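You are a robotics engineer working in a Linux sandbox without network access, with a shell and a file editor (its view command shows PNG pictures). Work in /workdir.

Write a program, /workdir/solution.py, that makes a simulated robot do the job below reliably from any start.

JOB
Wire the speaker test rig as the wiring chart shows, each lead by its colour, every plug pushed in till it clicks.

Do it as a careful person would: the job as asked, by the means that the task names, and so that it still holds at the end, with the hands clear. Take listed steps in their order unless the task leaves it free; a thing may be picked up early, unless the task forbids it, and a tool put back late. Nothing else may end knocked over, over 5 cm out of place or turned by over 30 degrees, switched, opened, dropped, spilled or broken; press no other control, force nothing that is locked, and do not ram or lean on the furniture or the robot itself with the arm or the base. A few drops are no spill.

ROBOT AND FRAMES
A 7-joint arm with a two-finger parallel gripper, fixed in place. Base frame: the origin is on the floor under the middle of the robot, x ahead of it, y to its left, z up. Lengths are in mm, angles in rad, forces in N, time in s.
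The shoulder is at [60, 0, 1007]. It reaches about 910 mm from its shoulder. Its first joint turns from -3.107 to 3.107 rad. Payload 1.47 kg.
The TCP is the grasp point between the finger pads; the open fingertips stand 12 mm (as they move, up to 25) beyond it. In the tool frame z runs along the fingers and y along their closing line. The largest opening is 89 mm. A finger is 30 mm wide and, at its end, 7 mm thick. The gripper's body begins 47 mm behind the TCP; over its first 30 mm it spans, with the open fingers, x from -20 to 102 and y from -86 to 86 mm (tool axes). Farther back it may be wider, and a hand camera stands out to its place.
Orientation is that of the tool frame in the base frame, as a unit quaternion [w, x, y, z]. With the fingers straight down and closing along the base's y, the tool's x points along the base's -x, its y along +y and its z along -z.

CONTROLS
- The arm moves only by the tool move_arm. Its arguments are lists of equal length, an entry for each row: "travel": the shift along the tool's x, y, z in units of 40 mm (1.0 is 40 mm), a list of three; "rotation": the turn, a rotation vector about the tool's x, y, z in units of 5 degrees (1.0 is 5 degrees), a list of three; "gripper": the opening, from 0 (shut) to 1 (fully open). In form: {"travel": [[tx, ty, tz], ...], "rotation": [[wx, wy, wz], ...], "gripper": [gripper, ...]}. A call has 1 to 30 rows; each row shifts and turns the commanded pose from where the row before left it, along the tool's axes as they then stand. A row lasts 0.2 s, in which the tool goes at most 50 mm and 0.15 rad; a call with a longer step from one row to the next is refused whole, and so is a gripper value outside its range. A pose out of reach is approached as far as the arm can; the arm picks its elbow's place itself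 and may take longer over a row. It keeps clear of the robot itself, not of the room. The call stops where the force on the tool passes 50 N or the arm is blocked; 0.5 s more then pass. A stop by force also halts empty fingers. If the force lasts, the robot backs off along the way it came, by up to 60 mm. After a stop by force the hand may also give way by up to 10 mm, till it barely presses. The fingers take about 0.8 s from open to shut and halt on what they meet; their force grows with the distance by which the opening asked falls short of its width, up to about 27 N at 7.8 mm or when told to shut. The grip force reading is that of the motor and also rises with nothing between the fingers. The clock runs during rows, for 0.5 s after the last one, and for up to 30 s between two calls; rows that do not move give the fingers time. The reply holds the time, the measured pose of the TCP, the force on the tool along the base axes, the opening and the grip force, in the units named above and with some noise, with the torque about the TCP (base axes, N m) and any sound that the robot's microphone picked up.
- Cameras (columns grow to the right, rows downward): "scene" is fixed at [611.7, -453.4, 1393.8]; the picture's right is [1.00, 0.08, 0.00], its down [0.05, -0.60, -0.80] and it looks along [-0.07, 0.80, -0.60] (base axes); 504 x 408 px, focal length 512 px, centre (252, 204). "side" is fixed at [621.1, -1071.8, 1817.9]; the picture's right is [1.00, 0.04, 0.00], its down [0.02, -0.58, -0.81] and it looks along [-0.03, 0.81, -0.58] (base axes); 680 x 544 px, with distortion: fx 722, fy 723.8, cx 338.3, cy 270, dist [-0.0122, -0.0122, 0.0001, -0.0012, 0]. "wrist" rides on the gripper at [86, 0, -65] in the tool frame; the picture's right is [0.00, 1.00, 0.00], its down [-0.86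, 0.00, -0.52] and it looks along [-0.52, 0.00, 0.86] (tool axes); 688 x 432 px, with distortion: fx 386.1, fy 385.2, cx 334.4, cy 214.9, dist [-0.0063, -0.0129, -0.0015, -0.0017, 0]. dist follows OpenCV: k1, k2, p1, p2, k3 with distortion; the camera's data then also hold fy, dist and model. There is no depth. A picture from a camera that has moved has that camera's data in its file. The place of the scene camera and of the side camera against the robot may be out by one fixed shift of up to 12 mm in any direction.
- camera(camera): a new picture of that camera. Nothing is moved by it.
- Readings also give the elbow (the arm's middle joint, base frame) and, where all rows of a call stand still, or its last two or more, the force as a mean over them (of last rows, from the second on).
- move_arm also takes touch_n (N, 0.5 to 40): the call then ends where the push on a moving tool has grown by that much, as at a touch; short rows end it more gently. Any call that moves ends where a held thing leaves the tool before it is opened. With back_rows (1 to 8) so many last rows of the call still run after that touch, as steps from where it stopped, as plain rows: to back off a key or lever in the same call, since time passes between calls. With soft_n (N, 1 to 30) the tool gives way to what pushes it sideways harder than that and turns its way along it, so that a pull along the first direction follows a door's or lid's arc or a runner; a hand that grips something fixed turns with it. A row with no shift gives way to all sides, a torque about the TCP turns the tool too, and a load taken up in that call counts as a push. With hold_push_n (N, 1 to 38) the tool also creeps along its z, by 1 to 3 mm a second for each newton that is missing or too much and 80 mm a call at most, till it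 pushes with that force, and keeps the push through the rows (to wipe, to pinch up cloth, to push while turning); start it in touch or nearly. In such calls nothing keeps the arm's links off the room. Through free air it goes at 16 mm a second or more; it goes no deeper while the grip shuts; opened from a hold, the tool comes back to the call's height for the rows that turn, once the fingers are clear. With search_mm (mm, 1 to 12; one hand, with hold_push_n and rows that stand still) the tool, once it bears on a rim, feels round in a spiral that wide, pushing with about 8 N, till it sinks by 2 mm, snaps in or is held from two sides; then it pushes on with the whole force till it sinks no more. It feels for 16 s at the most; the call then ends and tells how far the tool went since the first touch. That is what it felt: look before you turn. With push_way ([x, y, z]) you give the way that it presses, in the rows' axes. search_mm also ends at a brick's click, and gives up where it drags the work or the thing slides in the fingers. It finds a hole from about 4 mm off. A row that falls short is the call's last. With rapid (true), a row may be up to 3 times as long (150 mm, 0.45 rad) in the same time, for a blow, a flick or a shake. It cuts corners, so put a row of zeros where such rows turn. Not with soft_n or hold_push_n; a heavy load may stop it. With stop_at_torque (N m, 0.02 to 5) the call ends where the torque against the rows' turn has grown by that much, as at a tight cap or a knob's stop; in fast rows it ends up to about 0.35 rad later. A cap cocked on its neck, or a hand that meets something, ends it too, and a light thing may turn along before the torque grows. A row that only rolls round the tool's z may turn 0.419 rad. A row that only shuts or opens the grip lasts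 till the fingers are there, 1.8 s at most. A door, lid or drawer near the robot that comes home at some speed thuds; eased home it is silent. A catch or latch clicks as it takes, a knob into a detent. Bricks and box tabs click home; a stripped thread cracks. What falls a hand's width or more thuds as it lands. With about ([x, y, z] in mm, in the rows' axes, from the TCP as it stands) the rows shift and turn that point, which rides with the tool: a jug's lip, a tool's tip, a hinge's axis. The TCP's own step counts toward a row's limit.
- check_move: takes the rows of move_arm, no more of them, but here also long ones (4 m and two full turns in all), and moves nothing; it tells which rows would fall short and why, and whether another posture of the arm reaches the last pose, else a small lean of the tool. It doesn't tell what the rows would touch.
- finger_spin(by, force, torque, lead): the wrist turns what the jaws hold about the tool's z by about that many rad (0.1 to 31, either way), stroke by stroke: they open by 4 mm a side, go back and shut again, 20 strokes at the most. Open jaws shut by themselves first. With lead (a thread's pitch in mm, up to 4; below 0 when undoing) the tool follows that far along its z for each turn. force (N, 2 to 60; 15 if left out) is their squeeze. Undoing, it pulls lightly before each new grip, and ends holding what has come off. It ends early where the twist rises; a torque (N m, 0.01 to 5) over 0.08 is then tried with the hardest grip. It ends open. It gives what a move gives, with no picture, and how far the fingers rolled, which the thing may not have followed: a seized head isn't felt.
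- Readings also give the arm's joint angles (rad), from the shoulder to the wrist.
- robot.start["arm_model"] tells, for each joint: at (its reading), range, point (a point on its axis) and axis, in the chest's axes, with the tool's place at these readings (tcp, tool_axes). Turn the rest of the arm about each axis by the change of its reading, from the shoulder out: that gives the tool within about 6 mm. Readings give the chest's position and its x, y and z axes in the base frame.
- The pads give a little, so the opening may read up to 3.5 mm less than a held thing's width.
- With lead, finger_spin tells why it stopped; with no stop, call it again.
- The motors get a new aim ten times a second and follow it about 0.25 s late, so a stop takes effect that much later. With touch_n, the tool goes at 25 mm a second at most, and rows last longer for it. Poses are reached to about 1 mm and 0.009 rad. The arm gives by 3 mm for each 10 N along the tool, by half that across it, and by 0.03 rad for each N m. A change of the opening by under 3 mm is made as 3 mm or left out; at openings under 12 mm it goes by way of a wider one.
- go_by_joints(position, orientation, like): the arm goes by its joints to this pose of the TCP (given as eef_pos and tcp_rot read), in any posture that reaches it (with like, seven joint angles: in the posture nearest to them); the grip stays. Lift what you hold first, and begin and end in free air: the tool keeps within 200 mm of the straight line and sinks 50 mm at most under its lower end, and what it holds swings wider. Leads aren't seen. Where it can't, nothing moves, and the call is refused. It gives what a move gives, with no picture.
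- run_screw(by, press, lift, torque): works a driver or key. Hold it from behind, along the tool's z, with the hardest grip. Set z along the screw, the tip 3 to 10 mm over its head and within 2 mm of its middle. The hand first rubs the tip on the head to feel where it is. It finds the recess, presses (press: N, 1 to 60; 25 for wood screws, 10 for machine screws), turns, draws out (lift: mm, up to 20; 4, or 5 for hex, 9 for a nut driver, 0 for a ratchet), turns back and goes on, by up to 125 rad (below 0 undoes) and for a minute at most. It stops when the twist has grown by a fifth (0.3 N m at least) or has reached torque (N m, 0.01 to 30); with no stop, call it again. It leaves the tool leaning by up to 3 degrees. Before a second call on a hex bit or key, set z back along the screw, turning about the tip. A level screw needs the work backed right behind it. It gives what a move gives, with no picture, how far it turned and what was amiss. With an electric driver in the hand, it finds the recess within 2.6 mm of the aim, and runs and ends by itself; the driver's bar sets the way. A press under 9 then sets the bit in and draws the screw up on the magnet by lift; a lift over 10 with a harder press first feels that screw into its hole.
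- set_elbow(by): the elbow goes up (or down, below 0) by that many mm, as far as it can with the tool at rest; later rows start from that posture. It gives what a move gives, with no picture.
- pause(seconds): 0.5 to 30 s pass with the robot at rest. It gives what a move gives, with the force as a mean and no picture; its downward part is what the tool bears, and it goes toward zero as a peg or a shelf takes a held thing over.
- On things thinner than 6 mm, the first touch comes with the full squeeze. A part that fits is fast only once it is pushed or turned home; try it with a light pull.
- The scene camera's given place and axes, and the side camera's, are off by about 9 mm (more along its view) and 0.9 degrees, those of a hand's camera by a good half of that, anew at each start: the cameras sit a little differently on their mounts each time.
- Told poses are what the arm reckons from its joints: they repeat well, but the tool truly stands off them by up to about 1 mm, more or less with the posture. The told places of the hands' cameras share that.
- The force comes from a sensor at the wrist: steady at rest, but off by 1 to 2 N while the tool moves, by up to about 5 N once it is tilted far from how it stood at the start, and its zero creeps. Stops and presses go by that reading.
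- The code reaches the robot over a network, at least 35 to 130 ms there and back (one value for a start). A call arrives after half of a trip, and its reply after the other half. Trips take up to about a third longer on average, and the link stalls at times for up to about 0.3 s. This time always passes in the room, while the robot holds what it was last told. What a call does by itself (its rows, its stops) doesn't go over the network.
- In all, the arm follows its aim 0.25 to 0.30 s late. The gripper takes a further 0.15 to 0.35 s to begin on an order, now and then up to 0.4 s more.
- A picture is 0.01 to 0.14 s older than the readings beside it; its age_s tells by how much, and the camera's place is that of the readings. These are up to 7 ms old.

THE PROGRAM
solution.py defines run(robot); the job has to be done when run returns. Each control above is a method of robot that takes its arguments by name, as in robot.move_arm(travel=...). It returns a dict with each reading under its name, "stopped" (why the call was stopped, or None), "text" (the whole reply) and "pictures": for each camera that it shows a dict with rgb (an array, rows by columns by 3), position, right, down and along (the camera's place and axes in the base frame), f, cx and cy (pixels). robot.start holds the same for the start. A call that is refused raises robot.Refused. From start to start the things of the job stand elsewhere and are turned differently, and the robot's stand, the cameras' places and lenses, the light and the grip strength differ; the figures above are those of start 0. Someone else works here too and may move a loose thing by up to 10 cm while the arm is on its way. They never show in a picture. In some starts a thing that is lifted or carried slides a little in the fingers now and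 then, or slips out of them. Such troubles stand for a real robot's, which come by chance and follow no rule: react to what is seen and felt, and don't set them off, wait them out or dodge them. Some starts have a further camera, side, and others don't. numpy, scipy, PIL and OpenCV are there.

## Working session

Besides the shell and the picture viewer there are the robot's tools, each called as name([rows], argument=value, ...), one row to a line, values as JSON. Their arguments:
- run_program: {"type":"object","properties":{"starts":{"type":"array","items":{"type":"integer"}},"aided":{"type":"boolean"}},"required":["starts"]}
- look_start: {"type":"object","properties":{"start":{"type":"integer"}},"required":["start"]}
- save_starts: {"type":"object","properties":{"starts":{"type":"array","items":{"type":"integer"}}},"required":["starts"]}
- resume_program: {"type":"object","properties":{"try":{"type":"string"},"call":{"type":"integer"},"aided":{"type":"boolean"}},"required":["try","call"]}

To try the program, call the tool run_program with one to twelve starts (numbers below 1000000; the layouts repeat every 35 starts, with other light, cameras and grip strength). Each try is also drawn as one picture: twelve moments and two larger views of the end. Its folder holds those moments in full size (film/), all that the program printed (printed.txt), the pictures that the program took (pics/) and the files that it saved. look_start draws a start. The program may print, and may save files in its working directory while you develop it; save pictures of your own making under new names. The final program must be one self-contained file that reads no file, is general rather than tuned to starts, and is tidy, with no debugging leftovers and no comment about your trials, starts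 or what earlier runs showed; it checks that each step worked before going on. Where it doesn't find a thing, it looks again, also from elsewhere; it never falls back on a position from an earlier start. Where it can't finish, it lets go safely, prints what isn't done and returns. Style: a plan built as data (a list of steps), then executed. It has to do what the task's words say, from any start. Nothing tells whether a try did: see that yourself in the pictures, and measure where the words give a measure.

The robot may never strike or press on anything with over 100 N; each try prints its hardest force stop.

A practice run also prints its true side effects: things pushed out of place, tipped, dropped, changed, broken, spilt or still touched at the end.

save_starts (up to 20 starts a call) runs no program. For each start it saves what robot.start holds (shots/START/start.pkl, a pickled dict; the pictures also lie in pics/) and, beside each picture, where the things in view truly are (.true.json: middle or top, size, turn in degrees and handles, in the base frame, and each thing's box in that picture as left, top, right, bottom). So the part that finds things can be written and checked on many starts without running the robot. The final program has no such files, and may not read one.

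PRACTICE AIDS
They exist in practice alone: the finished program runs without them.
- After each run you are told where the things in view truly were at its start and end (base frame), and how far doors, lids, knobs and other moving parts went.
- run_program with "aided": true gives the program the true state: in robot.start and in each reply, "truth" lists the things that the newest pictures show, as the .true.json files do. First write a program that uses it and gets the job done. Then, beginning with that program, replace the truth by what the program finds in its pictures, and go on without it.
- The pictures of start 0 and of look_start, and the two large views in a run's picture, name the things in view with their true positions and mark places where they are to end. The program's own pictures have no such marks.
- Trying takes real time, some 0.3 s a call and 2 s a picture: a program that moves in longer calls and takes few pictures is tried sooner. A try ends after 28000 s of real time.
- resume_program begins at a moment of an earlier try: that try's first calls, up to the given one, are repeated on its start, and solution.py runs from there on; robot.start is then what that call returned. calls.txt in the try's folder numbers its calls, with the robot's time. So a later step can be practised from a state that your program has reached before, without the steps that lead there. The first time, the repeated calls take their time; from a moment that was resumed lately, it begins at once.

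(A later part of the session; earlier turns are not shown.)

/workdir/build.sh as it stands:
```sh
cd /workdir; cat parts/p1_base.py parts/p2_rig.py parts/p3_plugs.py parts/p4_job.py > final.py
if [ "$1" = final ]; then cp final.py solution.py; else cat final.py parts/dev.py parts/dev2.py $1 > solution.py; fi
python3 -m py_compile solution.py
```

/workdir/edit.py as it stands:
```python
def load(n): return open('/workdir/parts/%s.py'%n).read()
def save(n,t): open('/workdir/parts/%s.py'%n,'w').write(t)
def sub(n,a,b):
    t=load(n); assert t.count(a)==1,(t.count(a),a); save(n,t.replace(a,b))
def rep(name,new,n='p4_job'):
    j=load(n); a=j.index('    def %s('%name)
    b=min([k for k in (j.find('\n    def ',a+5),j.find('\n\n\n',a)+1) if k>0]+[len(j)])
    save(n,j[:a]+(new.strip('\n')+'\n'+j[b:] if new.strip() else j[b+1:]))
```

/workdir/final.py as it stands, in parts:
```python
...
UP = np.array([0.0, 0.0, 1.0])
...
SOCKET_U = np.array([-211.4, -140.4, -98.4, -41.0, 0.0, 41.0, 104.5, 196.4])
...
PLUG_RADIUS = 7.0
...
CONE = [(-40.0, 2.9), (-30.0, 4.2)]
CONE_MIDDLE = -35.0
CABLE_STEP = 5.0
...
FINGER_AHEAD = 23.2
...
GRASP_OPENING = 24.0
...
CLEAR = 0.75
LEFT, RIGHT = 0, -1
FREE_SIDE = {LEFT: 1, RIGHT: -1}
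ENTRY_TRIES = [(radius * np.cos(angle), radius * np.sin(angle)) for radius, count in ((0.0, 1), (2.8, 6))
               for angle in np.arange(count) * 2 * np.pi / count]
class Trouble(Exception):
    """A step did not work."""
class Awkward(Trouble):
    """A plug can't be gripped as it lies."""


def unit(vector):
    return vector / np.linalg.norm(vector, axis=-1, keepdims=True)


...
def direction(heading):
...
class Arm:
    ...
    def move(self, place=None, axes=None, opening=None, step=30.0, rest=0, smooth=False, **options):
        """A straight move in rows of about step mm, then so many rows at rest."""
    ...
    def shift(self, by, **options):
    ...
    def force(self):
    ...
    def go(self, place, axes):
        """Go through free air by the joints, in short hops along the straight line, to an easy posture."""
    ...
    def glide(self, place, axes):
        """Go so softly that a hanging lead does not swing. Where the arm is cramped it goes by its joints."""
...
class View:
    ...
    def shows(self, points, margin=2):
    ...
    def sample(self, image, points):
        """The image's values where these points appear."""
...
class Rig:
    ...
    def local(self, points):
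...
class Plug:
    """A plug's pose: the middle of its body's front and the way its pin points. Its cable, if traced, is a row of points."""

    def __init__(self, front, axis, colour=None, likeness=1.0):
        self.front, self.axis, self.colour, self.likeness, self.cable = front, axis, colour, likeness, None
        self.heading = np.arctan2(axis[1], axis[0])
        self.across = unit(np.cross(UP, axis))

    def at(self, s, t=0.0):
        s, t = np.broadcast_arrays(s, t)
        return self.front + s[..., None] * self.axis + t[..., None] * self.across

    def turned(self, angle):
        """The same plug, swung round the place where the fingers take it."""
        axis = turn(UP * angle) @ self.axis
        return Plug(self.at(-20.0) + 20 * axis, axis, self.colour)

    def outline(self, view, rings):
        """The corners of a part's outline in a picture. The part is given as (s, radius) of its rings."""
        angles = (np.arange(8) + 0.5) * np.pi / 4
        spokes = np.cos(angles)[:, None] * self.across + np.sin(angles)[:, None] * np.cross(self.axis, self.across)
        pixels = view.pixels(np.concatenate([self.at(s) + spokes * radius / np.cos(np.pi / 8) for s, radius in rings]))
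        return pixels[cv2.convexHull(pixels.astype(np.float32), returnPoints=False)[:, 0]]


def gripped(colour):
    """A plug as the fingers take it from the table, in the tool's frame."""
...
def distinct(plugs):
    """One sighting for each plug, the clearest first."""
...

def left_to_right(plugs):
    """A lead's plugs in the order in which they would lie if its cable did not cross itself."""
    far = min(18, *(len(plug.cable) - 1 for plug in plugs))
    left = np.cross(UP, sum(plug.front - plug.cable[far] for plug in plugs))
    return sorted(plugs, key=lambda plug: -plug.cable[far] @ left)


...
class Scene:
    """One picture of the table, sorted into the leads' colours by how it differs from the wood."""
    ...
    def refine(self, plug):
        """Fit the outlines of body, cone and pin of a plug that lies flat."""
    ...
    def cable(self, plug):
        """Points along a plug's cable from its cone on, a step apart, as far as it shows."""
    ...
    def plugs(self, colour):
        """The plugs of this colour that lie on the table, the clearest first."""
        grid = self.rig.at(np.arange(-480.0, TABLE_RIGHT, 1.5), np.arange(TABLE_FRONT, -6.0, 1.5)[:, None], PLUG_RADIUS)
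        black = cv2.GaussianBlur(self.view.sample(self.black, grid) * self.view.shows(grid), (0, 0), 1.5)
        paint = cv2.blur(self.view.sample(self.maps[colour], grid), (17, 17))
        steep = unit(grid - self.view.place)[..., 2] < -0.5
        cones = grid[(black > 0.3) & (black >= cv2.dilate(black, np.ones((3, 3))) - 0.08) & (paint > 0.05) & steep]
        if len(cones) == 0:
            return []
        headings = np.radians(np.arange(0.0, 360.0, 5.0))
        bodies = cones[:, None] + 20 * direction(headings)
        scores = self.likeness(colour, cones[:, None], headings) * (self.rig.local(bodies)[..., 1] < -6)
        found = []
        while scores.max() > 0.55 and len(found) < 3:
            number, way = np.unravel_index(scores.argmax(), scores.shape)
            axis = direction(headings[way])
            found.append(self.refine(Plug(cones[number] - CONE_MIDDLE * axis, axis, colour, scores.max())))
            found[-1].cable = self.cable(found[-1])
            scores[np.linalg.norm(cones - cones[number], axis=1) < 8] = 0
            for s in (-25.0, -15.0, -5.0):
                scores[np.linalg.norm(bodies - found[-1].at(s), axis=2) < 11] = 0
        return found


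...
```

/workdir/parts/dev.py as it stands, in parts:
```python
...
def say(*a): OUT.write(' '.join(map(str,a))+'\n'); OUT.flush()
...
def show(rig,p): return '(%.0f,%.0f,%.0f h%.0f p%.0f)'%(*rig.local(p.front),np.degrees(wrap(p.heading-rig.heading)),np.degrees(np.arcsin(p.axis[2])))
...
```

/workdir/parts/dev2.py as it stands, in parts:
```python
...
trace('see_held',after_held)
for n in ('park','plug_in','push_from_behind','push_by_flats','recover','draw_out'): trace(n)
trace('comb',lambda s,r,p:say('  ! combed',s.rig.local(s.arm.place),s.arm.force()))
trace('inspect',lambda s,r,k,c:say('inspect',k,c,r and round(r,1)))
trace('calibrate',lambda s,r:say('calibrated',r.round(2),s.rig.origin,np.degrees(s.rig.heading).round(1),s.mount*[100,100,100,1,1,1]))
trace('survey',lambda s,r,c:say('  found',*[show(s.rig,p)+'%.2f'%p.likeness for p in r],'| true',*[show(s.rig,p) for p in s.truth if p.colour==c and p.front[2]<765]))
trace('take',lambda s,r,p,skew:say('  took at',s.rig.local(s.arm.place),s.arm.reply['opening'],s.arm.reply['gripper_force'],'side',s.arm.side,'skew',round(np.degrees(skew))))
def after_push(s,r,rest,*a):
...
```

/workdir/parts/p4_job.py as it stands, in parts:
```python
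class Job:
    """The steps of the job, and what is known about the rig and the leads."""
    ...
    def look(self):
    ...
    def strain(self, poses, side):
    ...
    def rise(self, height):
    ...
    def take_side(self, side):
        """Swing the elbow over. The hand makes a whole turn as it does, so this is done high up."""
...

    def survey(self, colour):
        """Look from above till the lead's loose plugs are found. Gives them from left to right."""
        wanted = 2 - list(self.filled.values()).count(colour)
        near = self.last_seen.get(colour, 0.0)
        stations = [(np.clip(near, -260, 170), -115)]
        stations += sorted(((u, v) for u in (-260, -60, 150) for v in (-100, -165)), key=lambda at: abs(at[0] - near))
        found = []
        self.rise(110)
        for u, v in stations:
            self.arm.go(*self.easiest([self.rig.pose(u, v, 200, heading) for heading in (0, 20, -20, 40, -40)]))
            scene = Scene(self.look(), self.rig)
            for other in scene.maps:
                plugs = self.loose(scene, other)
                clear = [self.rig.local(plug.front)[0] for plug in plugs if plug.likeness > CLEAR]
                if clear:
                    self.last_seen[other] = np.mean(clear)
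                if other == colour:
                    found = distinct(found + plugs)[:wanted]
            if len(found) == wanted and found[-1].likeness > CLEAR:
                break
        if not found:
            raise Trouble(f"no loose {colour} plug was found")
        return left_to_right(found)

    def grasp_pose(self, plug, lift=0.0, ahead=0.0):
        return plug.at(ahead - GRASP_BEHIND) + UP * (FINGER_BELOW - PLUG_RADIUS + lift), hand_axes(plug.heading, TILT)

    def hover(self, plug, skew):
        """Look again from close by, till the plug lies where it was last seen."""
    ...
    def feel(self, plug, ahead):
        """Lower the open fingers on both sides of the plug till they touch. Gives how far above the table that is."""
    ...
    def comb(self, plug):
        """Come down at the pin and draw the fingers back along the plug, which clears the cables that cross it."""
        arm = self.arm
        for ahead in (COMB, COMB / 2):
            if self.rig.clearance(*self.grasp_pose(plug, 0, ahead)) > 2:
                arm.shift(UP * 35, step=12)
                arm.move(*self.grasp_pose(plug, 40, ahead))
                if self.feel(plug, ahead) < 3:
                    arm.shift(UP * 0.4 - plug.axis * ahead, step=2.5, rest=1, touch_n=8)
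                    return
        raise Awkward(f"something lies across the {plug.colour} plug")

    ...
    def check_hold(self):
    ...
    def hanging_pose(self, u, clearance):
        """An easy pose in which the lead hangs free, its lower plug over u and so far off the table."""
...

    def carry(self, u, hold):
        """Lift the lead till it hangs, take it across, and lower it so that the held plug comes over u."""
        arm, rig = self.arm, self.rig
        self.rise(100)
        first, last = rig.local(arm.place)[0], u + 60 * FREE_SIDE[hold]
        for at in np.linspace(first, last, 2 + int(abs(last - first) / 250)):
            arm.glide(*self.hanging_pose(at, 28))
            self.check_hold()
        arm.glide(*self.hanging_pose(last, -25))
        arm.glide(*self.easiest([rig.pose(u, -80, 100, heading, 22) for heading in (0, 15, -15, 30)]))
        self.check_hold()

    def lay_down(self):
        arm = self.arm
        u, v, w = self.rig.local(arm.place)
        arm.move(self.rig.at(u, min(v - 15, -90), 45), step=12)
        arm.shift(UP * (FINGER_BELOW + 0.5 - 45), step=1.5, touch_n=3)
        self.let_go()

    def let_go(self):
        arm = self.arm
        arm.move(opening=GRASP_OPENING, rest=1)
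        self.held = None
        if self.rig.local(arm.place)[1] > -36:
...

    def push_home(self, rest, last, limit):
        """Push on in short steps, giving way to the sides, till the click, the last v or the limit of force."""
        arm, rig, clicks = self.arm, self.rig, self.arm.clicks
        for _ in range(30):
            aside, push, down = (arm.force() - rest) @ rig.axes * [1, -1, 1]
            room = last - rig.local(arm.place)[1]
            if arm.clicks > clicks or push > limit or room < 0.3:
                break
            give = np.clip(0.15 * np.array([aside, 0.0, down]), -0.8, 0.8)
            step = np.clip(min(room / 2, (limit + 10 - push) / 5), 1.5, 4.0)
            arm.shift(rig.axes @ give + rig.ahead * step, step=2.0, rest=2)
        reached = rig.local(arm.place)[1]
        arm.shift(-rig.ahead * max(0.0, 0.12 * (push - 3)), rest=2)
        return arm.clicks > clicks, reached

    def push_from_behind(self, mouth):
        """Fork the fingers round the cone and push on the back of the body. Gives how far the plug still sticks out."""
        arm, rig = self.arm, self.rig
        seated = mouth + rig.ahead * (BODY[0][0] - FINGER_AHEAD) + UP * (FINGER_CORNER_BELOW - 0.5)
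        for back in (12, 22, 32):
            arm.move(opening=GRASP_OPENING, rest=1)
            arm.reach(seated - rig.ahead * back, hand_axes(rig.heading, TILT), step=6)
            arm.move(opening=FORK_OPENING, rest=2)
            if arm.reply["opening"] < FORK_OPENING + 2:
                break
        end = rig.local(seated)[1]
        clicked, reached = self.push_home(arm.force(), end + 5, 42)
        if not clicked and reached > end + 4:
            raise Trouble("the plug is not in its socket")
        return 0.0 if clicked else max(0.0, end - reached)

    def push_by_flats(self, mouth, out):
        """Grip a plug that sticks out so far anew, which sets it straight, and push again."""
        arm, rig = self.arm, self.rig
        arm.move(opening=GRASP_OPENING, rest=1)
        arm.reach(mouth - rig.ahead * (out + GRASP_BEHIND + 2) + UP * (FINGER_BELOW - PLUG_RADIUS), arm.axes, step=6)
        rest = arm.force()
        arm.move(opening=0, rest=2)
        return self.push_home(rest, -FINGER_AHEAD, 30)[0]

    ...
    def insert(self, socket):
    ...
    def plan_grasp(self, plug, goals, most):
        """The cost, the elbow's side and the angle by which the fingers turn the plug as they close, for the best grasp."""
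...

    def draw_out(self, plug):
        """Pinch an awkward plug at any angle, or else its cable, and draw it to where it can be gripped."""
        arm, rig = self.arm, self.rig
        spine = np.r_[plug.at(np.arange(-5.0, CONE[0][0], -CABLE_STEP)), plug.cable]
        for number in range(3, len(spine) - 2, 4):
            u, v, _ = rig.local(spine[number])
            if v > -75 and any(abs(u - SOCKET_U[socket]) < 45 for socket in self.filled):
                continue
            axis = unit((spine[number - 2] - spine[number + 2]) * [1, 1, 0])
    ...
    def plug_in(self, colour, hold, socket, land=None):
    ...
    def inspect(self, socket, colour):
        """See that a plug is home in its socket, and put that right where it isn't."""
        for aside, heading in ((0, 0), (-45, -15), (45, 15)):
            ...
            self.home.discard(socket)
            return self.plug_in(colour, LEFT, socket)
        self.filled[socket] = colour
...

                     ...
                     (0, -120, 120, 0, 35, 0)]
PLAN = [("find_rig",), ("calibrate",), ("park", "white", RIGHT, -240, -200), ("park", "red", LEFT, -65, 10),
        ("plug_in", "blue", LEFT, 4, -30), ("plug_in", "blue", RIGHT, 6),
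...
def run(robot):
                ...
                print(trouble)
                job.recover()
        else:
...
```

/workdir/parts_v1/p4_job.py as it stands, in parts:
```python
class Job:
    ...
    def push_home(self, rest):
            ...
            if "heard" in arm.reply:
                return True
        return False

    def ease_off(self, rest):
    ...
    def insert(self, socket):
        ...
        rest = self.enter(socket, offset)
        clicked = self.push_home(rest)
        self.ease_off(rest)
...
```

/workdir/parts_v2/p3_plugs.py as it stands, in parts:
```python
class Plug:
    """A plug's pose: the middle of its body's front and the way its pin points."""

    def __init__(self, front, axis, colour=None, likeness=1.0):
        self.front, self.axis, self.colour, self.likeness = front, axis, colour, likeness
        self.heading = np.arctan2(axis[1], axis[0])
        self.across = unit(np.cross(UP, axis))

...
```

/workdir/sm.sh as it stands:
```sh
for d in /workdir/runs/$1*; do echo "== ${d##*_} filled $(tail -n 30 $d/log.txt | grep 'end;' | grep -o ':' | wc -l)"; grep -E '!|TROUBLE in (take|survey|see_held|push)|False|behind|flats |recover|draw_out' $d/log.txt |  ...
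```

```bash
cd /workdir && python3 - <<'E'
from edit import *
sub('p1_base','''LEFT, RIGHT = 0, -1
FREE_SIDE = {LEFT: 1, RIGHT: -1}
''','''LEFT, RIGHT = -1, 1
PULL = 60.0
''')
sub('p1_base','''    """A plug can't be gripped as it lies."""
''','''    """A plug can't be gripped as it lies."""

    def __init__(self, message, plug=None):
        super().__init__(message)
        self.plug = plug
''')
sub('p3_plugs','''    """A plug's pose: the middle of its body's front and the way its pin points. Its cable, if traced, is a row of points."""

    def __init__(self, front, axis, colour=None, likeness=1.0):
        self.front, self.axis, self.colour, self.likeness, self.cable = front, axis, colour, likeness, None
''','''    """A plug's pose: the middle of its body's front and the way its pin points."""

    def __init__(self, front, axis, colour=None, likeness=1.0):
        self.front, self.axis, self.colour, self.likeness = front, axis, colour, likeness
        self.cable, self.covered = None, False
''')
rep('cable','''
    def trace(self, plug):
        """Follow a plug's cable from its cone on, as far as it shows, and see whether another lead lies over it."""
        paint = cv2.GaussianBlur(self.maps[plug.colour], (0, 0), 1.5)
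        kinks, bends = (grid.ravel() for grid in np.meshgrid(np.linspace(-0.3, 0.3, 13), np.linspace(-0.2, 0.2, 11)))
        turns = kinks[:, None] + bends[:, None] * np.arange(6)
        path, heading = [plug.at(CONE[0][0]) - UP * 2], plug.heading + np.pi
        while len(path) < 28:
            arcs = path[-1] + np.cumsum(CABLE_STEP * direction(heading + turns), axis=1)
            fits = (self.view.sample(paint, arcs) * self.view.shows(arcs)).mean(axis=1)
            best = np.argmax(fits - 2 * kinks ** 2 - 2 * bends ** 2)
            if fits[best] < 0.2:
                break
            path.append(arcs[best, 0])
            heading += kinks[best]
        plug.cable = np.array(path)
        others = np.max([image for colour, image in self.maps.items() if colour != plug.colour], axis=0)
        points = np.linspace(plug.cable[:-1], plug.cable[1:], 4, endpoint=False)
        plug.covered = len(path) > 1 and np.sum(self.view.sample(others - self.maps[plug.colour], points) > 0.6) > 1
        return plug
''','p3_plugs')
sub('p3_plugs','''            found.append(self.refine(Plug(cones[number] - CONE_MIDDLE * axis, axis, colour, scores.max())))
            found[-1].cable = self.cable(found[-1])
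''','''            found.append(self.trace(self.refine(Plug(cones[number] - CONE_MIDDLE * axis, axis, colour, scores.max()))))
''')
sub('p3_plugs','''def left_to_right(plugs):
    """A lead's plugs in the order in which they would lie if its cable did not cross itself."""''','''def by_side(plugs):
    """Which of a lead's plugs would lie to the left and which to the right if its cable did not cross itself."""''')
sub('p3_plugs','''    left = np.cross(UP, sum(plug.front - plug.cable[far] for plug in plugs))
    return sorted(plugs, key=lambda plug: -plug.cable[far] @ left)
''','''    right = np.cross(sum(plug.front - plug.cable[far] for plug in plugs), UP)
    return {side: max(plugs, key=lambda plug: side * plug.cable[far] @ right) for side in (LEFT, RIGHT)}
''')
rep('easiest','''
    def easiest(self, poses, easy=0.3):
        """Of poses that serve alike, the first that is easy, or else the least strained."""
        strains = []
        for pose in poses:
            strains.append(self.strain([pose], self.arm.side))
            if strains[-1] < easy:
                break
        return poses[int(np.argmin(strains))]
''')
rep('survey','''
    def survey(self, colour):
        """Look from above till the lead's loose plugs are found. Gives them by their side."""
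        wanted = 2 - list(self.filled.values()).count(colour)
        near = self.last_seen.get(colour, 0.0)
        stations = [(np.clip(near, -260, 170), -115)]
        stations += sorted(((u, v) for u in (-260, -60, 150) for v in (-80, -140)), key=lambda at: abs(at[0] - near))
        found = []
        self.rise(110)
        for u, v in stations:
            self.arm.go(*self.easiest([self.rig.pose(u, v - back, 200, heading, tilt) for heading in (0, 20, -20, 40, -40)
                                       for back, tilt in ((0, -12), (35, 0))]))
            scene = Scene(self.look(), self.rig)
            for other in scene.maps:
                plugs = self.loose(scene, other)
                clear = [self.rig.local(plug.front)[0] for plug in plugs if plug.likeness > CLEAR]
                if clear:
                    self.last_seen[other] = np.mean(clear)
                if other == colour:
                    found = distinct(found + plugs)[:wanted]
            if len(found) == wanted and found[-1].likeness > CLEAR:
                break
        if not found:
            raise Trouble(f"no loose {colour} plug was found")
        return by_side(found)
''')
sub('p4_job','''raise Awkward(f"something lies across the {plug.colour} plug")''','''raise Awkward(f"something lies across the {plug.colour} plug", plug)''')
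rep('take','''
    def take(self, plug, goal):
        """Grip the plug by its flats, with the fingertips just off the table, in a posture that also reaches the goal."""
        arm = self.arm
        cost, side, skew = self.plan_grasp(plug, [goal], 24)
        if cost == np.inf:
            raise Awkward(f"the {plug.colour} plug is out of reach", plug)
        self.take_side(side)
        arm.move(opening=GRASP_OPENING + 35 * abs(skew))
        plug = self.hover(plug, skew)
        arm.go(*self.grasp_pose(plug.turned(skew), 40))
        if self.feel(plug.turned(skew), 0.0) > 4.3 and not self.comb(plug.turned(skew)):
            raise Awkward(f"something lies across the {plug.colour} plug", plug)
        arm.move(opening=0, rest=1)
        if not 11.5 < arm.reply["opening"] < 16:
            raise Trouble(f"the fingers did not close on the {plug.colour} plug's flats")
        self.held = gripped(plug.colour)
''')
sub('p4_job','''                    return
        raise Awkward(f"something lies across the {plug.colour} plug", plug)
''','''                    return True
        return False
''')
rep('carry','''
    def carry(self, u, hold):
        """Draw the lead out and up till it hangs, take it across, and lower it so that the held plug comes over u."""
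        arm, rig = self.arm, self.rig
        self.rise(100)
        first, last = np.clip(rig.local(arm.place)[0] + PULL * hold, -300, 220), u - 60 * hold
        for at in np.linspace(first, last, 2 + int(abs(last - first) / 250)):
            arm.glide(*self.hanging_pose(at, 28))
            self.check_hold()
        arm.glide(*self.hanging_pose(last, -25))
        arm.glide(*self.easiest([rig.pose(u, -80, 100, heading, 22) for heading in (0, 15, -15, 30)]))
        self.check_hold()

    def check_landing(self, land, hold):
        """See that the free plug has come to lie beside the held one, where it can be gripped later."""
        rig, colour = self.rig, self.held.colour
        self.arm.go(*self.easiest([rig.pose(land, -80, 110, heading, 5) for heading in (0, 15, -15, 30)]))
        for plug in self.loose(Scene(self.look(), rig), colour):
            u, v, _ = rig.local(plug.front)
            if 45 < (land - u) * hold < 170 and v < -50 and plug.axis @ rig.ahead > 0.35:
                return
        raise Awkward(f"the {colour} lead has not unfolded")
''')
sub('p4_job','''    def push_home(self, rest, last, limit):''','''    def push_home(self, rest, last=-FINGER_AHEAD, limit=30.0, stride=4.0):''')
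sub('p4_job','''(limit + 10 - push) / 5), 1.5, 4.0)''','''(limit + 10 - push) / 5), 1.5, stride)''')
sub('p4_job','''self.push_home(arm.force(), end + 5, 42)''','''self.push_home(arm.force(), end + 5, 42, 2.2)''')
sub('p4_job','''self.push_home(rest, -FINGER_AHEAD, 30)[0]''','''self.push_home(rest)[0]''')
sub('p4_job','''self.push_home(rest, -FINGER_AHEAD, 30)''','''self.push_home(rest)''')
rep('recover','''
    def recover(self, trouble):
        """After a step went wrong: put down what the fingers still hold, and shift a plug that lies awkwardly."""
        if self.held and self.arm.reply["opening"] > 2:
            self.lay_down()
        elif self.rig:
            self.let_go()
        if isinstance(trouble, Awkward):
            self.draw_out(trouble.plug)
''')
rep('draw_out','''
    def pinch(self, point, axis):
        """Close the fingers on a piece of a lead that runs this way, at whatever angle they get to it.

        Gives the heading along the piece that the fingers now lie along, or None where they caught nothing.
        """
        arm = self.arm
        for way in (axis, -axis):
            piece = Plug(point + 20 * way, way)
            cost, side, skew = self.plan_grasp(piece, [], 56)
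            if cost < np.inf:
                self.rise(110)
                self.take_side(side)
                arm.go(*self.grasp_pose(piece.turned(skew), 85))
                arm.move(*self.grasp_pose(piece.turned(skew), 40), opening=GRASP_OPENING + 35 * abs(skew))
                if self.feel(piece.turned(skew), 0.0) < 15:
                    arm.move(opening=0, rest=1)
                    if 2 < arm.reply["opening"] < 17:
                        return piece.heading
                self.let_go()
                break
        return None

    def draw_out(self, plug):
        """Pinch an awkward plug, or else its cable, and draw it to where it can be gripped."""
        arm, rig = self.arm, self.rig
        spine = np.r_[plug.at(np.arange(-5.0, CONE[0][0], -CABLE_STEP)), plug.cable]
        for number in range(3, len(spine) - 2, 4):
            u, v, _ = rig.local(spine[number])
            if v > -75 and any(abs(u - SOCKET_U[socket]) < 45 for socket in self.filled):
                continue
            along = self.pinch(rig.at(u, v, PLUG_RADIUS), unit((spine[number - 2] - spine[number + 2]) * [1, 1, 0]))
            if along is not None:
                u = np.clip(rig.local(spine[min(number + 10, len(spine) - 1)])[0], -290, 190)
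                headings = sorted(range(-80, 81, 20), key=lambda heading: -np.cos(np.radians(heading) + plug.heading - along))
                arm.shift(UP * 7)
                arm.move(*self.easiest([rig.pose(u, -120 - 2.5 * number, 42, heading, 22) for heading in headings], 1.0),
                         step=8, touch_n=8)
                arm.shift(-UP * 12, step=3, touch_n=3)
                self.let_go()
                break
''')
rep('pick_up','')
rep('park','''
    def move_lead(self, plug, hold, middle):
        """Lift a lead by this plug and lay it down anew."""
        u = middle + 48 * hold
        self.take(plug, self.rig.pose(u, -100, 30, 0, 22))
        self.carry(u, hold)
        self.lay_down()
        self.last_seen[plug.colour] = middle

    def clear_away(self, colour, hold, middle):
        """Move a lead that lies too far to the right, or under another one on the side by which it is to be lifted."""
        plugs = self.survey(colour)
        if plugs[hold].covered:
            self.move_lead(plugs[-hold], -hold, middle)
        elif np.mean([self.rig.local(plug.cable)[:, 0].mean() for plug in plugs.values()]) > middle + 45:
            self.move_lead(plugs[hold], hold, middle)
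''')
rep('plug_in','''
    def plug_first(self, colour, hold, socket, land):
        """Put a lead's first plug in. A lead that lies awkwardly is first laid down anew by its other plug."""
        if socket in self.filled:
            return self.inspect(socket, colour)
        try:
            self.take(self.survey(colour)[hold], self.rig.pose(SOCKET_U[socket], -30, 56, 0, 22))
            self.carry(land, hold)
            self.check_landing(land, hold)
        except Awkward as awkward:
            if self.held:
                self.carry(land - 62 * hold, hold)
                self.lay_down()
                self.last_seen[colour] = land - 110 * hold
            self.move_lead(self.survey(colour)[-hold], -hold, land - 110 * hold)
            raise Trouble(awkward)
        self.insert(socket)

    def plug_second(self, colour, socket):
        if socket in self.filled:
            return self.inspect(socket, colour)
        self.take(self.survey(colour)[LEFT], self.rig.pose(SOCKET_U[socket], -30, 56, 0, 22))
        self.insert(socket)
''')
sub('p4_job','return self.plug_in(colour, LEFT, socket)','return self.plug_second(colour, socket)')
sub('p4_job','job.recover()','job.recover(trouble)')
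j=load('p4_job')
a=j.index('PLAN = ['); b=j.index('PLAN += ')
j=j[:a]+'''PLAN = [("find_rig",), ("calibrate",), ("clear_away", "white", RIGHT, -295), ("clear_away", "red", LEFT, -30),
        ("plug_first", "blue", LEFT, 4, -30), ("plug_second", "blue", 6),
        ("plug_first", "red", LEFT, 5, 70), ("plug_second", "red", 7),
        ("plug_first", "yellow", RIGHT, 3, -10), ("plug_second", "yellow", 2),
        ("plug_first", "white", RIGHT, 1, -110), ("plug_second", "white", 0)]
'''+j[b:]
save('p4_job',j)
d=load('dev2')
d=d.replace("'park','plug_in',","'clear_away','move_lead','plug_first','plug_second',")
d=d.replace("*[show(s.rig,p)+'%.2f'%p.likeness for p in r]","*[show(s.rig,p)+'%.2f n%d%s'%(p.likeness,len(p.cable),' COVERED'*int(p.covered)) for p in r.values()]")
d=d.replace("lambda s,r,p,skew:say('  took at'","lambda s,r,p,g:say('  took at'").replace(",'skew',round(np.degrees(skew))","")
d=d.replace("say('  ! combed',","say('  ! combed',r,")
d+='''_loose=Job.loose
def loose(self,scene,colour):
    r=_loose(self,scene,colour)
    if sys._getframe(1).f_code.co_name=='check_landing': say('  landed',*[show(self.rig,p)+'%.2f'%p.likeness for p in r])
    return r
Job.loose=loose
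trace('check_landing',lambda *a:None)
'''
save('dev2',d)
E
sed -i 's/TROUBLE in (take|survey|see_held|push)/TROUBLE in (take|survey|see_held|push|check)|COVERED/' sm.sh
cat > x_ph1.py <<'E'
def seeall(self):
    for c in ('red','blue','yellow'): say('after',c); self.survey(c)
Job.seeall=seeall
PLAN=PLAN[:4]+[("seeall",)]
E
sh build.sh x_ph1.py; grep -n "plan_grasp" parts/p4_job.py
```

```text
142:        cost, side, skew = self.plan_grasp(plug, [goal], 24)
326:    def plan_grasp(self, plug, goals, most):
349:            cost, side, skew = self.plan_grasp(piece, [], 56)
```

run_program(starts=[4,7,13,17,21,22,26,27,28,29,31,32])

```text
start 4: the program ran to its end; ended at 155 s after 94 calls; force stops 0; side effects: none; picture: runs/024_start4/film.png
truly, at the start (base frame, mm): white lead middle [475.0, 199.0, 743.0]; white plug middle [554.0, 251.0, 747.0], turned -73.0 degrees; white plug middle [570.0, 200.0, 747.0], turned -73.0 degrees; yellow lead middle [374.0, 314.0, 745.0]; yellow plug middle [404.0, 407.0, 747.0], turned -33.0 degrees; yellow plug middle [448.0, 370.0, 747.0], turned -35.0 degrees; blue lead middle [573.0, 89.0, 743.0]; blue plug middle [627.0, 167.0, 747.0], turned -51.0 degrees; blue plug middle [661.0, 125.0, 747.0], turned -51.0 degrees; red lead middle [446.0, 296.0, 743.0]; red plug middle [508.0, 369.0, 747.0], turned -56.0 degrees; red plug middle [537.0, 324.0, 747.0], turned -56.0 degrees
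truly, at the end (base frame, mm): white lead middle [297.0, 419.0, 745.0]; white plug middle [278.0, 521.0, 747.0], turned -3.0 degrees; white plug middle [365.0, 488.0, 748.0], turned -27.0 degrees; yellow lead middle [374.0, 314.0, 743.0]; yellow plug middle [404.0, 407.0, 747.0], turned -33.0 degrees; yellow plug middle [449.0, 370.0, 747.0], turned -35.0 degrees; blue lead middle [573.0, 89.0, 743.0]; blue plug middle [627.0, 167.0, 747.0], turned -51.0 degrees; blue plug middle [661.0, 125.0, 747.0], turned -51.0 degrees; red lead middle [471.0, 245.0, 744.0]; red plug middle [473.0, 348.0, 747.0], turned -15.0 degrees; red plug middle [557.0, 298.0, 747.0], turned -42.0 degrees; duster middle [406.0, 702.0, 759.0], its own corners [[500.0, 740.0, 741.0], [440.0, 640.0, 741.0], [331.0, 715.0, 748.0], [411.0, 778.0, 751.0]], 18% lying open; wiring chart middle [765.0, 621.0, 873.0], turned -58.0 degrees

start 7: the program ran to its end; ended at 148 s after 99 calls; force stops 0; side effects: none; picture: runs/024_start7/film.png
truly, at the start (base frame, mm): white lead middle [594.0, 115.0, 743.0]; white plug middle [636.0, 201.0, 747.0], turned -42.0 degrees; white plug middle [676.0, 164.0, 747.0], turned -42.0 degrees; yellow lead middle [428.0, 237.0, 745.0]; yellow plug middle [455.0, 328.0, 747.0], turned -32.0 degrees; yellow plug middle [501.0, 300.0, 747.0], turned -34.0 degrees; blue lead middle [693.0, -6.0, 743.0]; blue plug middle [704.0, 88.0, 747.0], turned -23.0 degrees; blue plug middle [754.0, 67.0, 747.0], turned -23.0 degrees; red lead middle [495.0, 213.0, 743.0]; red plug middle [570.0, 270.0, 747.0], turned -70.0 degrees; red plug middle [589.0, 219.0, 747.0], turned -69.0 degrees
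truly, at the end (base frame, mm): white lead middle [352.0, 369.0, 744.0]; white plug middle [357.0, 476.0, 747.0], turned -15.0 degrees; white plug middle [439.0, 415.0, 747.0], turned -43.0 degrees; yellow lead middle [429.0, 237.0, 743.0]; yellow plug middle [455.0, 328.0, 747.0], turned -32.0 degrees; yellow plug middle [501.0, 299.0, 747.0], turned -33.0 degrees; blue lead middle [693.0, -6.0, 743.0]; blue plug middle [704.0, 88.0, 747.0], turned -23.0 degrees; blue plug middle [754.0, 67.0, 747.0], turned -23.0 degrees; red lead middle [543.0, 175.0, 744.0]; red plug middle [553.0, 275.0, 747.0], turned -20.0 degrees; red plug middle [627.0, 228.0, 747.0], turned -41.0 degrees; duster middle [477.0, 631.0, 759.0], its own corners [[571.0, 670.0, 741.0], [511.0, 570.0, 741.0], [402.0, 644.0, 748.0], [482.0, 707.0, 751.0]], 18% lying open

start 13: the program ran to its end; ended at 154 s after 103 calls; force stops 0; side effects: none; picture: runs/024_start13/film.png
truly, at the start (base frame, mm): white lead middle [551.0, 33.0, 746.0]; white plug middle [608.0, 104.0, 747.0], turned -53.0 degrees; white plug middle [636.0, 76.0, 747.0], turned -49.0 degrees; yellow lead middle [406.0, 170.0, 743.0]; yellow plug middle [420.0, 264.0, 747.0], turned -25.0 degrees; yellow plug middle [469.0, 241.0, 747.0], turned -25.0 degrees; blue lead middle [634.0, -87.0, 743.0]; blue plug middle [656.0, 5.0, 747.0], turned -30.0 degrees; blue plug middle [703.0, -22.0, 747.0], turned -30.0 degrees; red lead middle [488.0, 68.0, 744.0]; red plug middle [523.0, 159.0, 747.0], turned -37.0 degrees; red plug middle [563.0, 122.0, 747.0], turned -36.0 degrees
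truly, at the end (base frame, mm): white lead middle [332.0, 250.0, 745.0]; white plug middle [309.0, 359.0, 747.0], turned -1.0 degrees; white plug middle [395.0, 314.0, 748.0], turned -19.0 degrees; yellow lead middle [406.0, 170.0, 743.0]; yellow plug middle [420.0, 264.0, 747.0], turned -25.0 degrees; yellow plug middle [469.0, 241.0, 747.0], turned -25.0 degrees; blue lead middle [634.0, -87.0, 743.0]; blue plug middle [656.0, 5.0, 747.0], turned -30.0 degrees; blue plug middle [703.0, -22.0, 747.0], turned -30.0 degrees; red lead middle [485.0, 99.0, 745.0]; red plug middle [525.0, 189.0, 748.0], turned -45.0 degrees; red plug middle [596.0, 100.0, 747.0], turned -77.0 degrees; duster middle [442.0, 525.0, 759.0], its own corners [[535.0, 564.0, 741.0], [476.0, 463.0, 741.0], [366.0, 538.0, 748.0], [447.0, 601.0, 751.0]], 18% lying open

start 17: the program ran to its end; ended at 103 s after 72 calls; force stops 0; side effects: none; picture: runs/024_start17/film.png
truly, at the start (base frame, mm): white lead middle [523.0, 5.0, 746.0]; white plug middle [539.0, 99.0, 747.0], turned -27.0 degrees; white plug middle [588.0, 74.0, 747.0], turned -25.0 degrees; yellow lead middle [354.0, 213.0, 743.0]; yellow plug middle [419.0, 283.0, 747.0], turned -59.0 degrees; yellow plug middle [447.0, 237.0, 747.0], turned -59.0 degrees; blue lead middle [573.0, -50.0, 744.0]; blue plug middle [617.0, 33.0, 747.0], turned -46.0 degrees; blue plug middle [656.0, -5.0, 747.0], turned -43.0 degrees; red lead middle [433.0, 135.0, 743.0]; red plug middle [490.0, 210.0, 747.0], turned -54.0 degrees; red plug middle [522.0, 166.0, 747.0], turned -54.0 degrees
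truly, at the end (base frame, mm): white lead middle [292.0, 314.0, 745.0]; white plug middle [290.0, 416.0, 748.0], turned -17.0 degrees; white plug middle [393.0, 356.0, 747.0], turned -54.0 degrees; yellow lead middle [354.0, 213.0, 743.0]; yellow plug middle [419.0, 283.0, 747.0], turned -59.0 degrees; yellow plug middle [447.0, 237.0, 747.0], turned -59.0 degrees; blue lead middle [541.0, 93.0, 743.0]; blue plug middle [629.0, 65.0, 747.0], turned -125.0 degrees; blue plug middle [605.0, 21.0, 747.0], turned -122.0 degrees; red lead middle [433.0, 135.0, 743.0]; red plug middle [490.0, 210.0, 747.0], turned -54.0 degrees; red plug middle [522.0, 166.0, 747.0], turned -54.0 degrees; wiring chart middle [727.0, 429.0, 873.0], turned -58.0 degrees; duster middle [406.0, 561.0, 759.0], its own corners [[500.0, 599.0, 741.0], [440.0, 499.0, 741.0], [331.0, 573.0, 748.0], [411.0, 636.0, 751.0]], 18% lying open

start 21: the program ran to its end; ended at 106 s after 74 calls; force stops 0; side effects: none; picture: runs/024_start21/film.png
truly, at the start (base frame, mm): white lead middle [628.0, -48.0, 743.0]; white plug middle [640.0, 47.0, 747.0], turned -24.0 degrees; white plug middle [688.0, 24.0, 747.0], turned -22.0 degrees; yellow lead middle [422.0, 176.0, 743.0]; yellow plug middle [468.0, 259.0, 747.0], turned -45.0 degrees; yellow plug middle [506.0, 221.0, 747.0], turned -45.0 degrees; blue lead middle [670.0, -97.0, 745.0]; blue plug middle [733.0, -27.0, 747.0], turned -58.0 degrees; blue plug middle [762.0, -73.0, 747.0], turned -58.0 degrees; red lead middle [500.0, 47.0, 743.0]; red plug middle [540.0, 134.0, 747.0], turned -41.0 degrees; red plug middle [580.0, 98.0, 747.0], turned -41.0 degrees
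truly, at the end (base frame, mm): white lead middle [357.0, 247.0, 745.0]; white plug middle [361.0, 347.0, 748.0], turned -18.0 degrees; white plug middle [456.0, 288.0, 747.0], turned -54.0 degrees; yellow lead middle [422.0, 176.0, 743.0]; yellow plug middle [468.0, 259.0, 747.0], turned -46.0 degrees; yellow plug middle [506.0, 221.0, 747.0], turned -45.0 degrees; blue lead middle [670.0, -97.0, 743.0]; blue plug middle [733.0, -26.0, 747.0], turned -58.0 degrees; blue plug middle [762.0, -73.0, 747.0], turned -58.0 degrees; red lead middle [500.0, 47.0, 743.0]; red plug middle [540.0, 134.0, 747.0], turned -41.0 degrees; red plug middle [580.0, 98.0, 747.0], turned -41.0 degrees; duster middle [477.0, 490.0, 759.0], its own corners [[571.0, 528.0, 741.0], [511.0, 428.0, 741.0], [402.0, 503.0, 748.0], [482.0, 566.0, 751.0]], 18% lying open; wiring chart middle [812.0, 345.0, 873.0], turned -56.0 degrees

start 22: the program ran to its end; ended at 114 s after 81 calls; force stops 0; side effects: none; picture: runs/024_start22/film.png
truly, at the start (base frame, mm): white lead middle [526.0, 149.0, 743.0]; white plug middle [549.0, 242.0, 747.0], turned -30.0 degrees; white plug middle [594.0, 214.0, 747.0], turned -29.0 degrees; yellow lead middle [344.0, 379.0, 743.0]; yellow plug middle [415.0, 443.0, 747.0], turned -65.0 degrees; yellow plug middle [438.0, 394.0, 747.0], turned -65.0 degrees; blue lead middle [570.0, 102.0, 745.0]; blue plug middle [638.0, 168.0, 747.0], turned -60.0 degrees; blue plug middle [662.0, 121.0, 747.0], turned -62.0 degrees; red lead middle [418.0, 292.0, 743.0]; red plug middle [491.0, 352.0, 747.0], turned -67.0 degrees; red plug middle [512.0, 302.0, 747.0], turned -67.0 degrees
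truly, at the end (base frame, mm): white lead middle [244.0, 464.0, 744.0]; white plug middle [301.0, 552.0, 747.0], turned -49.0 degrees; white plug middle [347.0, 454.0, 747.0], turned -80.0 degrees; yellow lead middle [344.0, 379.0, 743.0]; yellow plug middle [415.0, 443.0, 747.0], turned -65.0 degrees; yellow plug middle [438.0, 394.0, 747.0], turned -65.0 degrees; blue lead middle [569.0, 103.0, 743.0]; blue plug middle [638.0, 170.0, 747.0], turned -62.0 degrees; blue plug middle [662.0, 121.0, 747.0], turned -62.0 degrees; red lead middle [418.0, 292.0, 743.0]; red plug middle [491.0, 352.0, 747.0], turned -67.0 degrees; red plug middle [512.0, 302.0, 747.0], turned -67.0 degrees; duster middle [406.0, 702.0, 759.0], its own corners [[500.0, 740.0, 741.0], [440.0, 640.0, 741.0], [331.0, 715.0, 748.0], [411.0, 778.0, 751.0]], 18% lying open; wiring chart middle [767.0, 609.0, 873.0], turned -58.0 degrees

start 26: the program ran to its end; ended at 127 s after 86 calls; force stops 0; side effects: none; picture: runs/024_start26/film.png
truly, at the start (base frame, mm): white lead middle [535.0, 119.0, 745.0]; white plug middle [575.0, 205.0, 747.0], turned -42.0 degrees; white plug middle [616.0, 168.0, 747.0], turned -42.0 degrees; yellow lead middle [331.0, 270.0, 743.0]; yellow plug middle [395.0, 340.0, 747.0], turned -59.0 degrees; yellow plug middle [423.0, 293.0, 747.0], turned -59.0 degrees; blue lead middle [553.0, 51.0, 744.0]; blue plug middle [632.0, 105.0, 747.0], turned -72.0 degrees; blue plug middle [648.0, 51.0, 747.0], turned -73.0 degrees; red lead middle [487.0, 189.0, 743.0]; red plug middle [505.0, 282.0, 747.0], turned -27.0 degrees; red plug middle [553.0, 257.0, 747.0], turned -28.0 degrees
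truly, at the end (base frame, mm): white lead middle [251.0, 395.0, 744.0]; white plug middle [302.0, 484.0, 747.0], turned -47.0 degrees; white plug middle [353.0, 400.0, 747.0], turned -71.0 degrees; yellow lead middle [331.0, 270.0, 743.0]; yellow plug middle [395.0, 340.0, 747.0], turned -59.0 degrees; yellow plug middle [423.0, 293.0, 747.0], turned -59.0 degrees; blue lead middle [550.0, 156.0, 746.0]; blue plug middle [640.0, 134.0, 747.0], turned -122.0 degrees; blue plug middle [612.0, 81.0, 747.0], turned -125.0 degrees; red lead middle [487.0, 189.0, 743.0]; red plug middle [505.0, 282.0, 747.0], turned -27.0 degrees; red plug middle [554.0, 257.0, 747.0], turned -28.0 degrees; duster middle [406.0, 631.0, 759.0], its own corners [[500.0, 670.0, 741.0], [440.0, 570.0, 741.0], [331.0, 644.0, 748.0], [411.0, 707.0, 751.0]], 18% lying open; wiring chart middle [761.0, 441.0, 873.0], turned -44.0 degrees

start 27: the program ran to its end; ended at 140 s after 95 calls; force stops 0; side effects: none; picture: runs/024_start27/film.png
truly, at the start (base frame, mm): white lead middle [519.0, -73.0, 743.0]; white plug middle [570.0, 7.0, 747.0], turned -49.0 degrees; white plug middle [605.0, -33.0, 747.0], turned -49.0 degrees; yellow lead middle [428.0, 116.0, 745.0]; yellow plug middle [453.0, 209.0, 747.0], turned -29.0 degrees; yellow plug middle [499.0, 178.0, 747.0], turned -32.0 degrees; blue lead middle [612.0, -83.0, 743.0]; blue plug middle [693.0, -27.0, 747.0], turned -80.0 degrees; blue plug middle [703.0, -81.0, 747.0], turned -80.0 degrees; red lead middle [469.0, 57.0, 744.0]; red plug middle [527.0, 127.0, 747.0], turned -60.0 degrees; red plug middle [565.0, 83.0, 747.0], turned -59.0 degrees
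truly, at the end (base frame, mm): white lead middle [327.0, 185.0, 745.0]; white plug middle [317.0, 292.0, 747.0], turned -9.0 degrees; white plug middle [394.0, 247.0, 749.0], turned -25.0 degrees; yellow lead middle [508.0, -20.0, 744.0]; yellow plug middle [520.0, 63.0, 747.0], turned -26.0 degrees; yellow plug middle [539.0, 71.0, 747.0], turned -5.0 degrees; blue lead middle [364.0, 236.0, 744.0]; blue plug middle [381.0, 317.0, 750.0], turned -154.0 degrees; blue plug middle [363.0, 326.0, 747.0], turned 172.0 degrees; red lead middle [550.0, -40.0, 745.0]; red plug middle [552.0, 43.0, 747.0], turned -19.0 degrees; red plug middle [588.0, 50.0, 748.0], turned -18.0 degrees; duster middle [442.0, 455.0, 759.0], its own corners [[535.0, 493.0, 741.0], [476.0, 393.0, 741.0], [366.0, 467.0, 748.0], [447.0, 530.0, 751.0]], 18% lying open

start 28: the program ran to its end; ended at 188 s after 117 calls; force stops 0; side effects: none; picture: runs/024_start28/film.png
truly, at the start (base frame, mm): white lead middle [452.0, 144.0, 743.0]; white plug middle [521.0, 209.0, 747.0], turned -63.0 degrees; white plug middle [545.0, 161.0, 747.0], turned -63.0 degrees; yellow lead middle [332.0, 256.0, 744.0]; yellow plug middle [323.0, 350.0, 747.0], turned -11.0 degrees; yellow plug middle [376.0, 341.0, 747.0], turned -11.0 degrees; blue lead middle [564.0, 25.0, 743.0]; blue plug middle [598.0, 114.0, 747.0], turned -37.0 degrees; blue plug middle [641.0, 81.0, 747.0], turned -37.0 degrees; red lead middle [353.0, 236.0, 744.0]; red plug middle [421.0, 304.0, 747.0], turned -61.0 degrees; red plug middle [445.0, 256.0, 747.0], turned -61.0 degrees
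truly, at the end (base frame, mm): white lead middle [226.0, 352.0, 745.0]; white plug middle [187.0, 457.0, 747.0], turned 8.0 degrees; white plug middle [288.0, 422.0, 748.0], turned -19.0 degrees; yellow lead middle [403.0, 175.0, 744.0]; yellow plug middle [408.0, 259.0, 747.0], turned -21.0 degrees; yellow plug middle [427.0, 267.0, 747.0], turned 0.0 degrees; blue lead middle [564.0, 25.0, 743.0]; blue plug middle [598.0, 114.0, 747.0], turned -37.0 degrees; blue plug middle [641.0, 81.0, 747.0], turned -37.0 degrees; red lead middle [427.0, 151.0, 744.0]; red plug middle [452.0, 232.0, 747.0], turned -34.0 degrees; red plug middle [486.0, 228.0, 747.0], turned -25.0 degrees; wiring chart middle [697.0, 456.0, 873.0], turned -47.0 degrees; duster middle [336.0, 631.0, 759.0], its own corners [[429.0, 670.0, 741.0], [370.0, 570.0, 741.0], [260.0, 644.0, 748.0], [341.0, 707.0, 751.0]], 18% lying open

start 29: the program ran to its end; ended at 113 s after 75 calls; force stops 0; side effects: none; picture: runs/024_start29/film.png
truly, at the start (base frame, mm): white lead middle [603.0, 82.0, 743.0]; white plug middle [645.0, 167.0, 747.0], turned -43.0 degrees; white plug middle [685.0, 130.0, 747.0], turned -43.0 degrees; yellow lead middle [503.0, 256.0, 743.0]; yellow plug middle [478.0, 342.0, 747.0], turned -4.0 degrees; yellow plug middle [544.0, 351.0, 747.0], turned -12.0 degrees; blue lead middle [673.0, 16.0, 743.0]; blue plug middle [715.0, 101.0, 747.0], turned -43.0 degrees; blue plug middle [754.0, 64.0, 747.0], turned -43.0 degrees; red lead middle [514.0, 242.0, 745.0]; red plug middle [587.0, 304.0, 747.0], turned -65.0 degrees; red plug middle [606.0, 257.0, 747.0], turned -64.0 degrees
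truly, at the end (base frame, mm): white lead middle [353.0, 365.0, 745.0]; white plug middle [356.0, 471.0, 747.0], turned -15.0 degrees; white plug middle [440.0, 414.0, 748.0], turned -43.0 degrees; yellow lead middle [503.0, 256.0, 743.0]; yellow plug middle [478.0, 342.0, 747.0], turned -4.0 degrees; yellow plug middle [544.0, 351.0, 747.0], turned -12.0 degrees; blue lead middle [673.0, 16.0, 743.0]; blue plug middle [715.0, 101.0, 747.0], turned -42.0 degrees; blue plug middle [754.0, 64.0, 747.0], turned -43.0 degrees; red lead middle [514.0, 242.0, 745.0]; red plug middle [587.0, 304.0, 747.0], turned -65.0 degrees; red plug middle [606.0, 257.0, 747.0], turned -64.0 degrees; wiring chart middle [758.0, 494.0, 873.0], turned -43.0 degrees; duster middle [477.0, 631.0, 759.0], its own corners [[571.0, 670.0, 741.0], [511.0, 570.0, 741.0], [402.0, 644.0, 748.0], [482.0, 707.0, 751.0]], 18% lying open

start 31: the program ran to its end; ended at 139 s after 89 calls; force stops 0; side effects: none; picture: runs/024_start31/film.png
truly, at the start (base frame, mm): white lead middle [406.0, 89.0, 744.0]; white plug middle [475.0, 152.0, 747.0], turned -65.0 degrees; white plug middle [500.0, 105.0, 747.0], turned -64.0 degrees; yellow lead middle [293.0, 208.0, 743.0]; yellow plug middle [299.0, 303.0, 747.0], turned -20.0 degrees; yellow plug middle [350.0, 285.0, 747.0], turned -20.0 degrees; blue lead middle [470.0, 0.0, 743.0]; blue plug middle [539.0, 65.0, 747.0], turned -63.0 degrees; blue plug middle [564.0, 16.0, 747.0], turned -63.0 degrees; red lead middle [374.0, 150.0, 745.0]; red plug middle [401.0, 241.0, 747.0], turned -32.0 degrees; red plug middle [447.0, 212.0, 747.0], turned -33.0 degrees
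truly, at the end (base frame, mm): white lead middle [190.0, 322.0, 745.0]; white plug middle [198.0, 424.0, 747.0], turned -18.0 degrees; white plug middle [260.0, 382.0, 748.0], turned -28.0 degrees; yellow lead middle [293.0, 208.0, 743.0]; yellow plug middle [299.0, 303.0, 747.0], turned -20.0 degrees; yellow plug middle [350.0, 285.0, 747.0], turned -20.0 degrees; blue lead middle [470.0, 0.0, 743.0]; blue plug middle [539.0, 65.0, 747.0], turned -63.0 degrees; blue plug middle [564.0, 16.0, 747.0], turned -63.0 degrees; red lead middle [374.0, 173.0, 745.0]; red plug middle [452.0, 129.0, 747.0], turned 78.0 degrees; red plug middle [466.0, 155.0, 747.0], turned 64.0 degrees; duster middle [300.0, 596.0, 759.0], its own corners [[394.0, 634.0, 741.0], [334.0, 534.0, 741.0], [225.0, 609.0, 748.0], [305.0, 672.0, 751.0]], 18% lying open; wiring chart middle [617.0, 452.0, 873.0], turned -45.0 degrees

start 32: the program ran to its end; ended at 108 s after 75 calls; force stops 0; side effects: none; picture: runs/024_start32/film.png
truly, at the start (base frame, mm): white lead middle [644.0, 99.0, 743.0]; white plug middle [645.0, 194.0, 747.0], turned -17.0 degrees; white plug middle [697.0, 178.0, 747.0], turned -17.0 degrees; yellow lead middle [403.0, 306.0, 743.0]; yellow plug middle [469.0, 375.0, 747.0], turned -61.0 degrees; yellow plug middle [496.0, 327.0, 747.0], turned -61.0 degrees; blue lead middle [655.0, 20.0, 744.0]; blue plug middle [710.0, 97.0, 747.0], turned -51.0 degrees; blue plug middle [743.0, 55.0, 747.0], turned -52.0 degrees; red lead middle [519.0, 171.0, 743.0]; red plug middle [556.0, 258.0, 747.0], turned -40.0 degrees; red plug middle [598.0, 223.0, 747.0], turned -40.0 degrees
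truly, at the end (base frame, mm): white lead middle [353.0, 364.0, 746.0]; white plug middle [353.0, 470.0, 747.0], turned -13.0 degrees; white plug middle [439.0, 414.0, 748.0], turned -42.0 degrees; yellow lead middle [403.0, 306.0, 743.0]; yellow plug middle [470.0, 374.0, 747.0], turned -61.0 degrees; yellow plug middle [496.0, 327.0, 747.0], turned -61.0 degrees; blue lead middle [655.0, 20.0, 743.0]; blue plug middle [709.0, 98.0, 747.0], turned -50.0 degrees; blue plug middle [743.0, 55.0, 747.0], turned -52.0 degrees; red lead middle [519.0, 171.0, 743.0]; red plug middle [556.0, 258.0, 747.0], turned -40.0 degrees; red plug middle [598.0, 223.0, 747.0], turned -40.0 degrees; duster middle [477.0, 631.0, 759.0], its own corners [[571.0, 670.0, 741.0], [511.0, 570.0, 741.0], [402.0, 644.0, 748.0], [482.0, 707.0, 751.0]], 18% lying open
```

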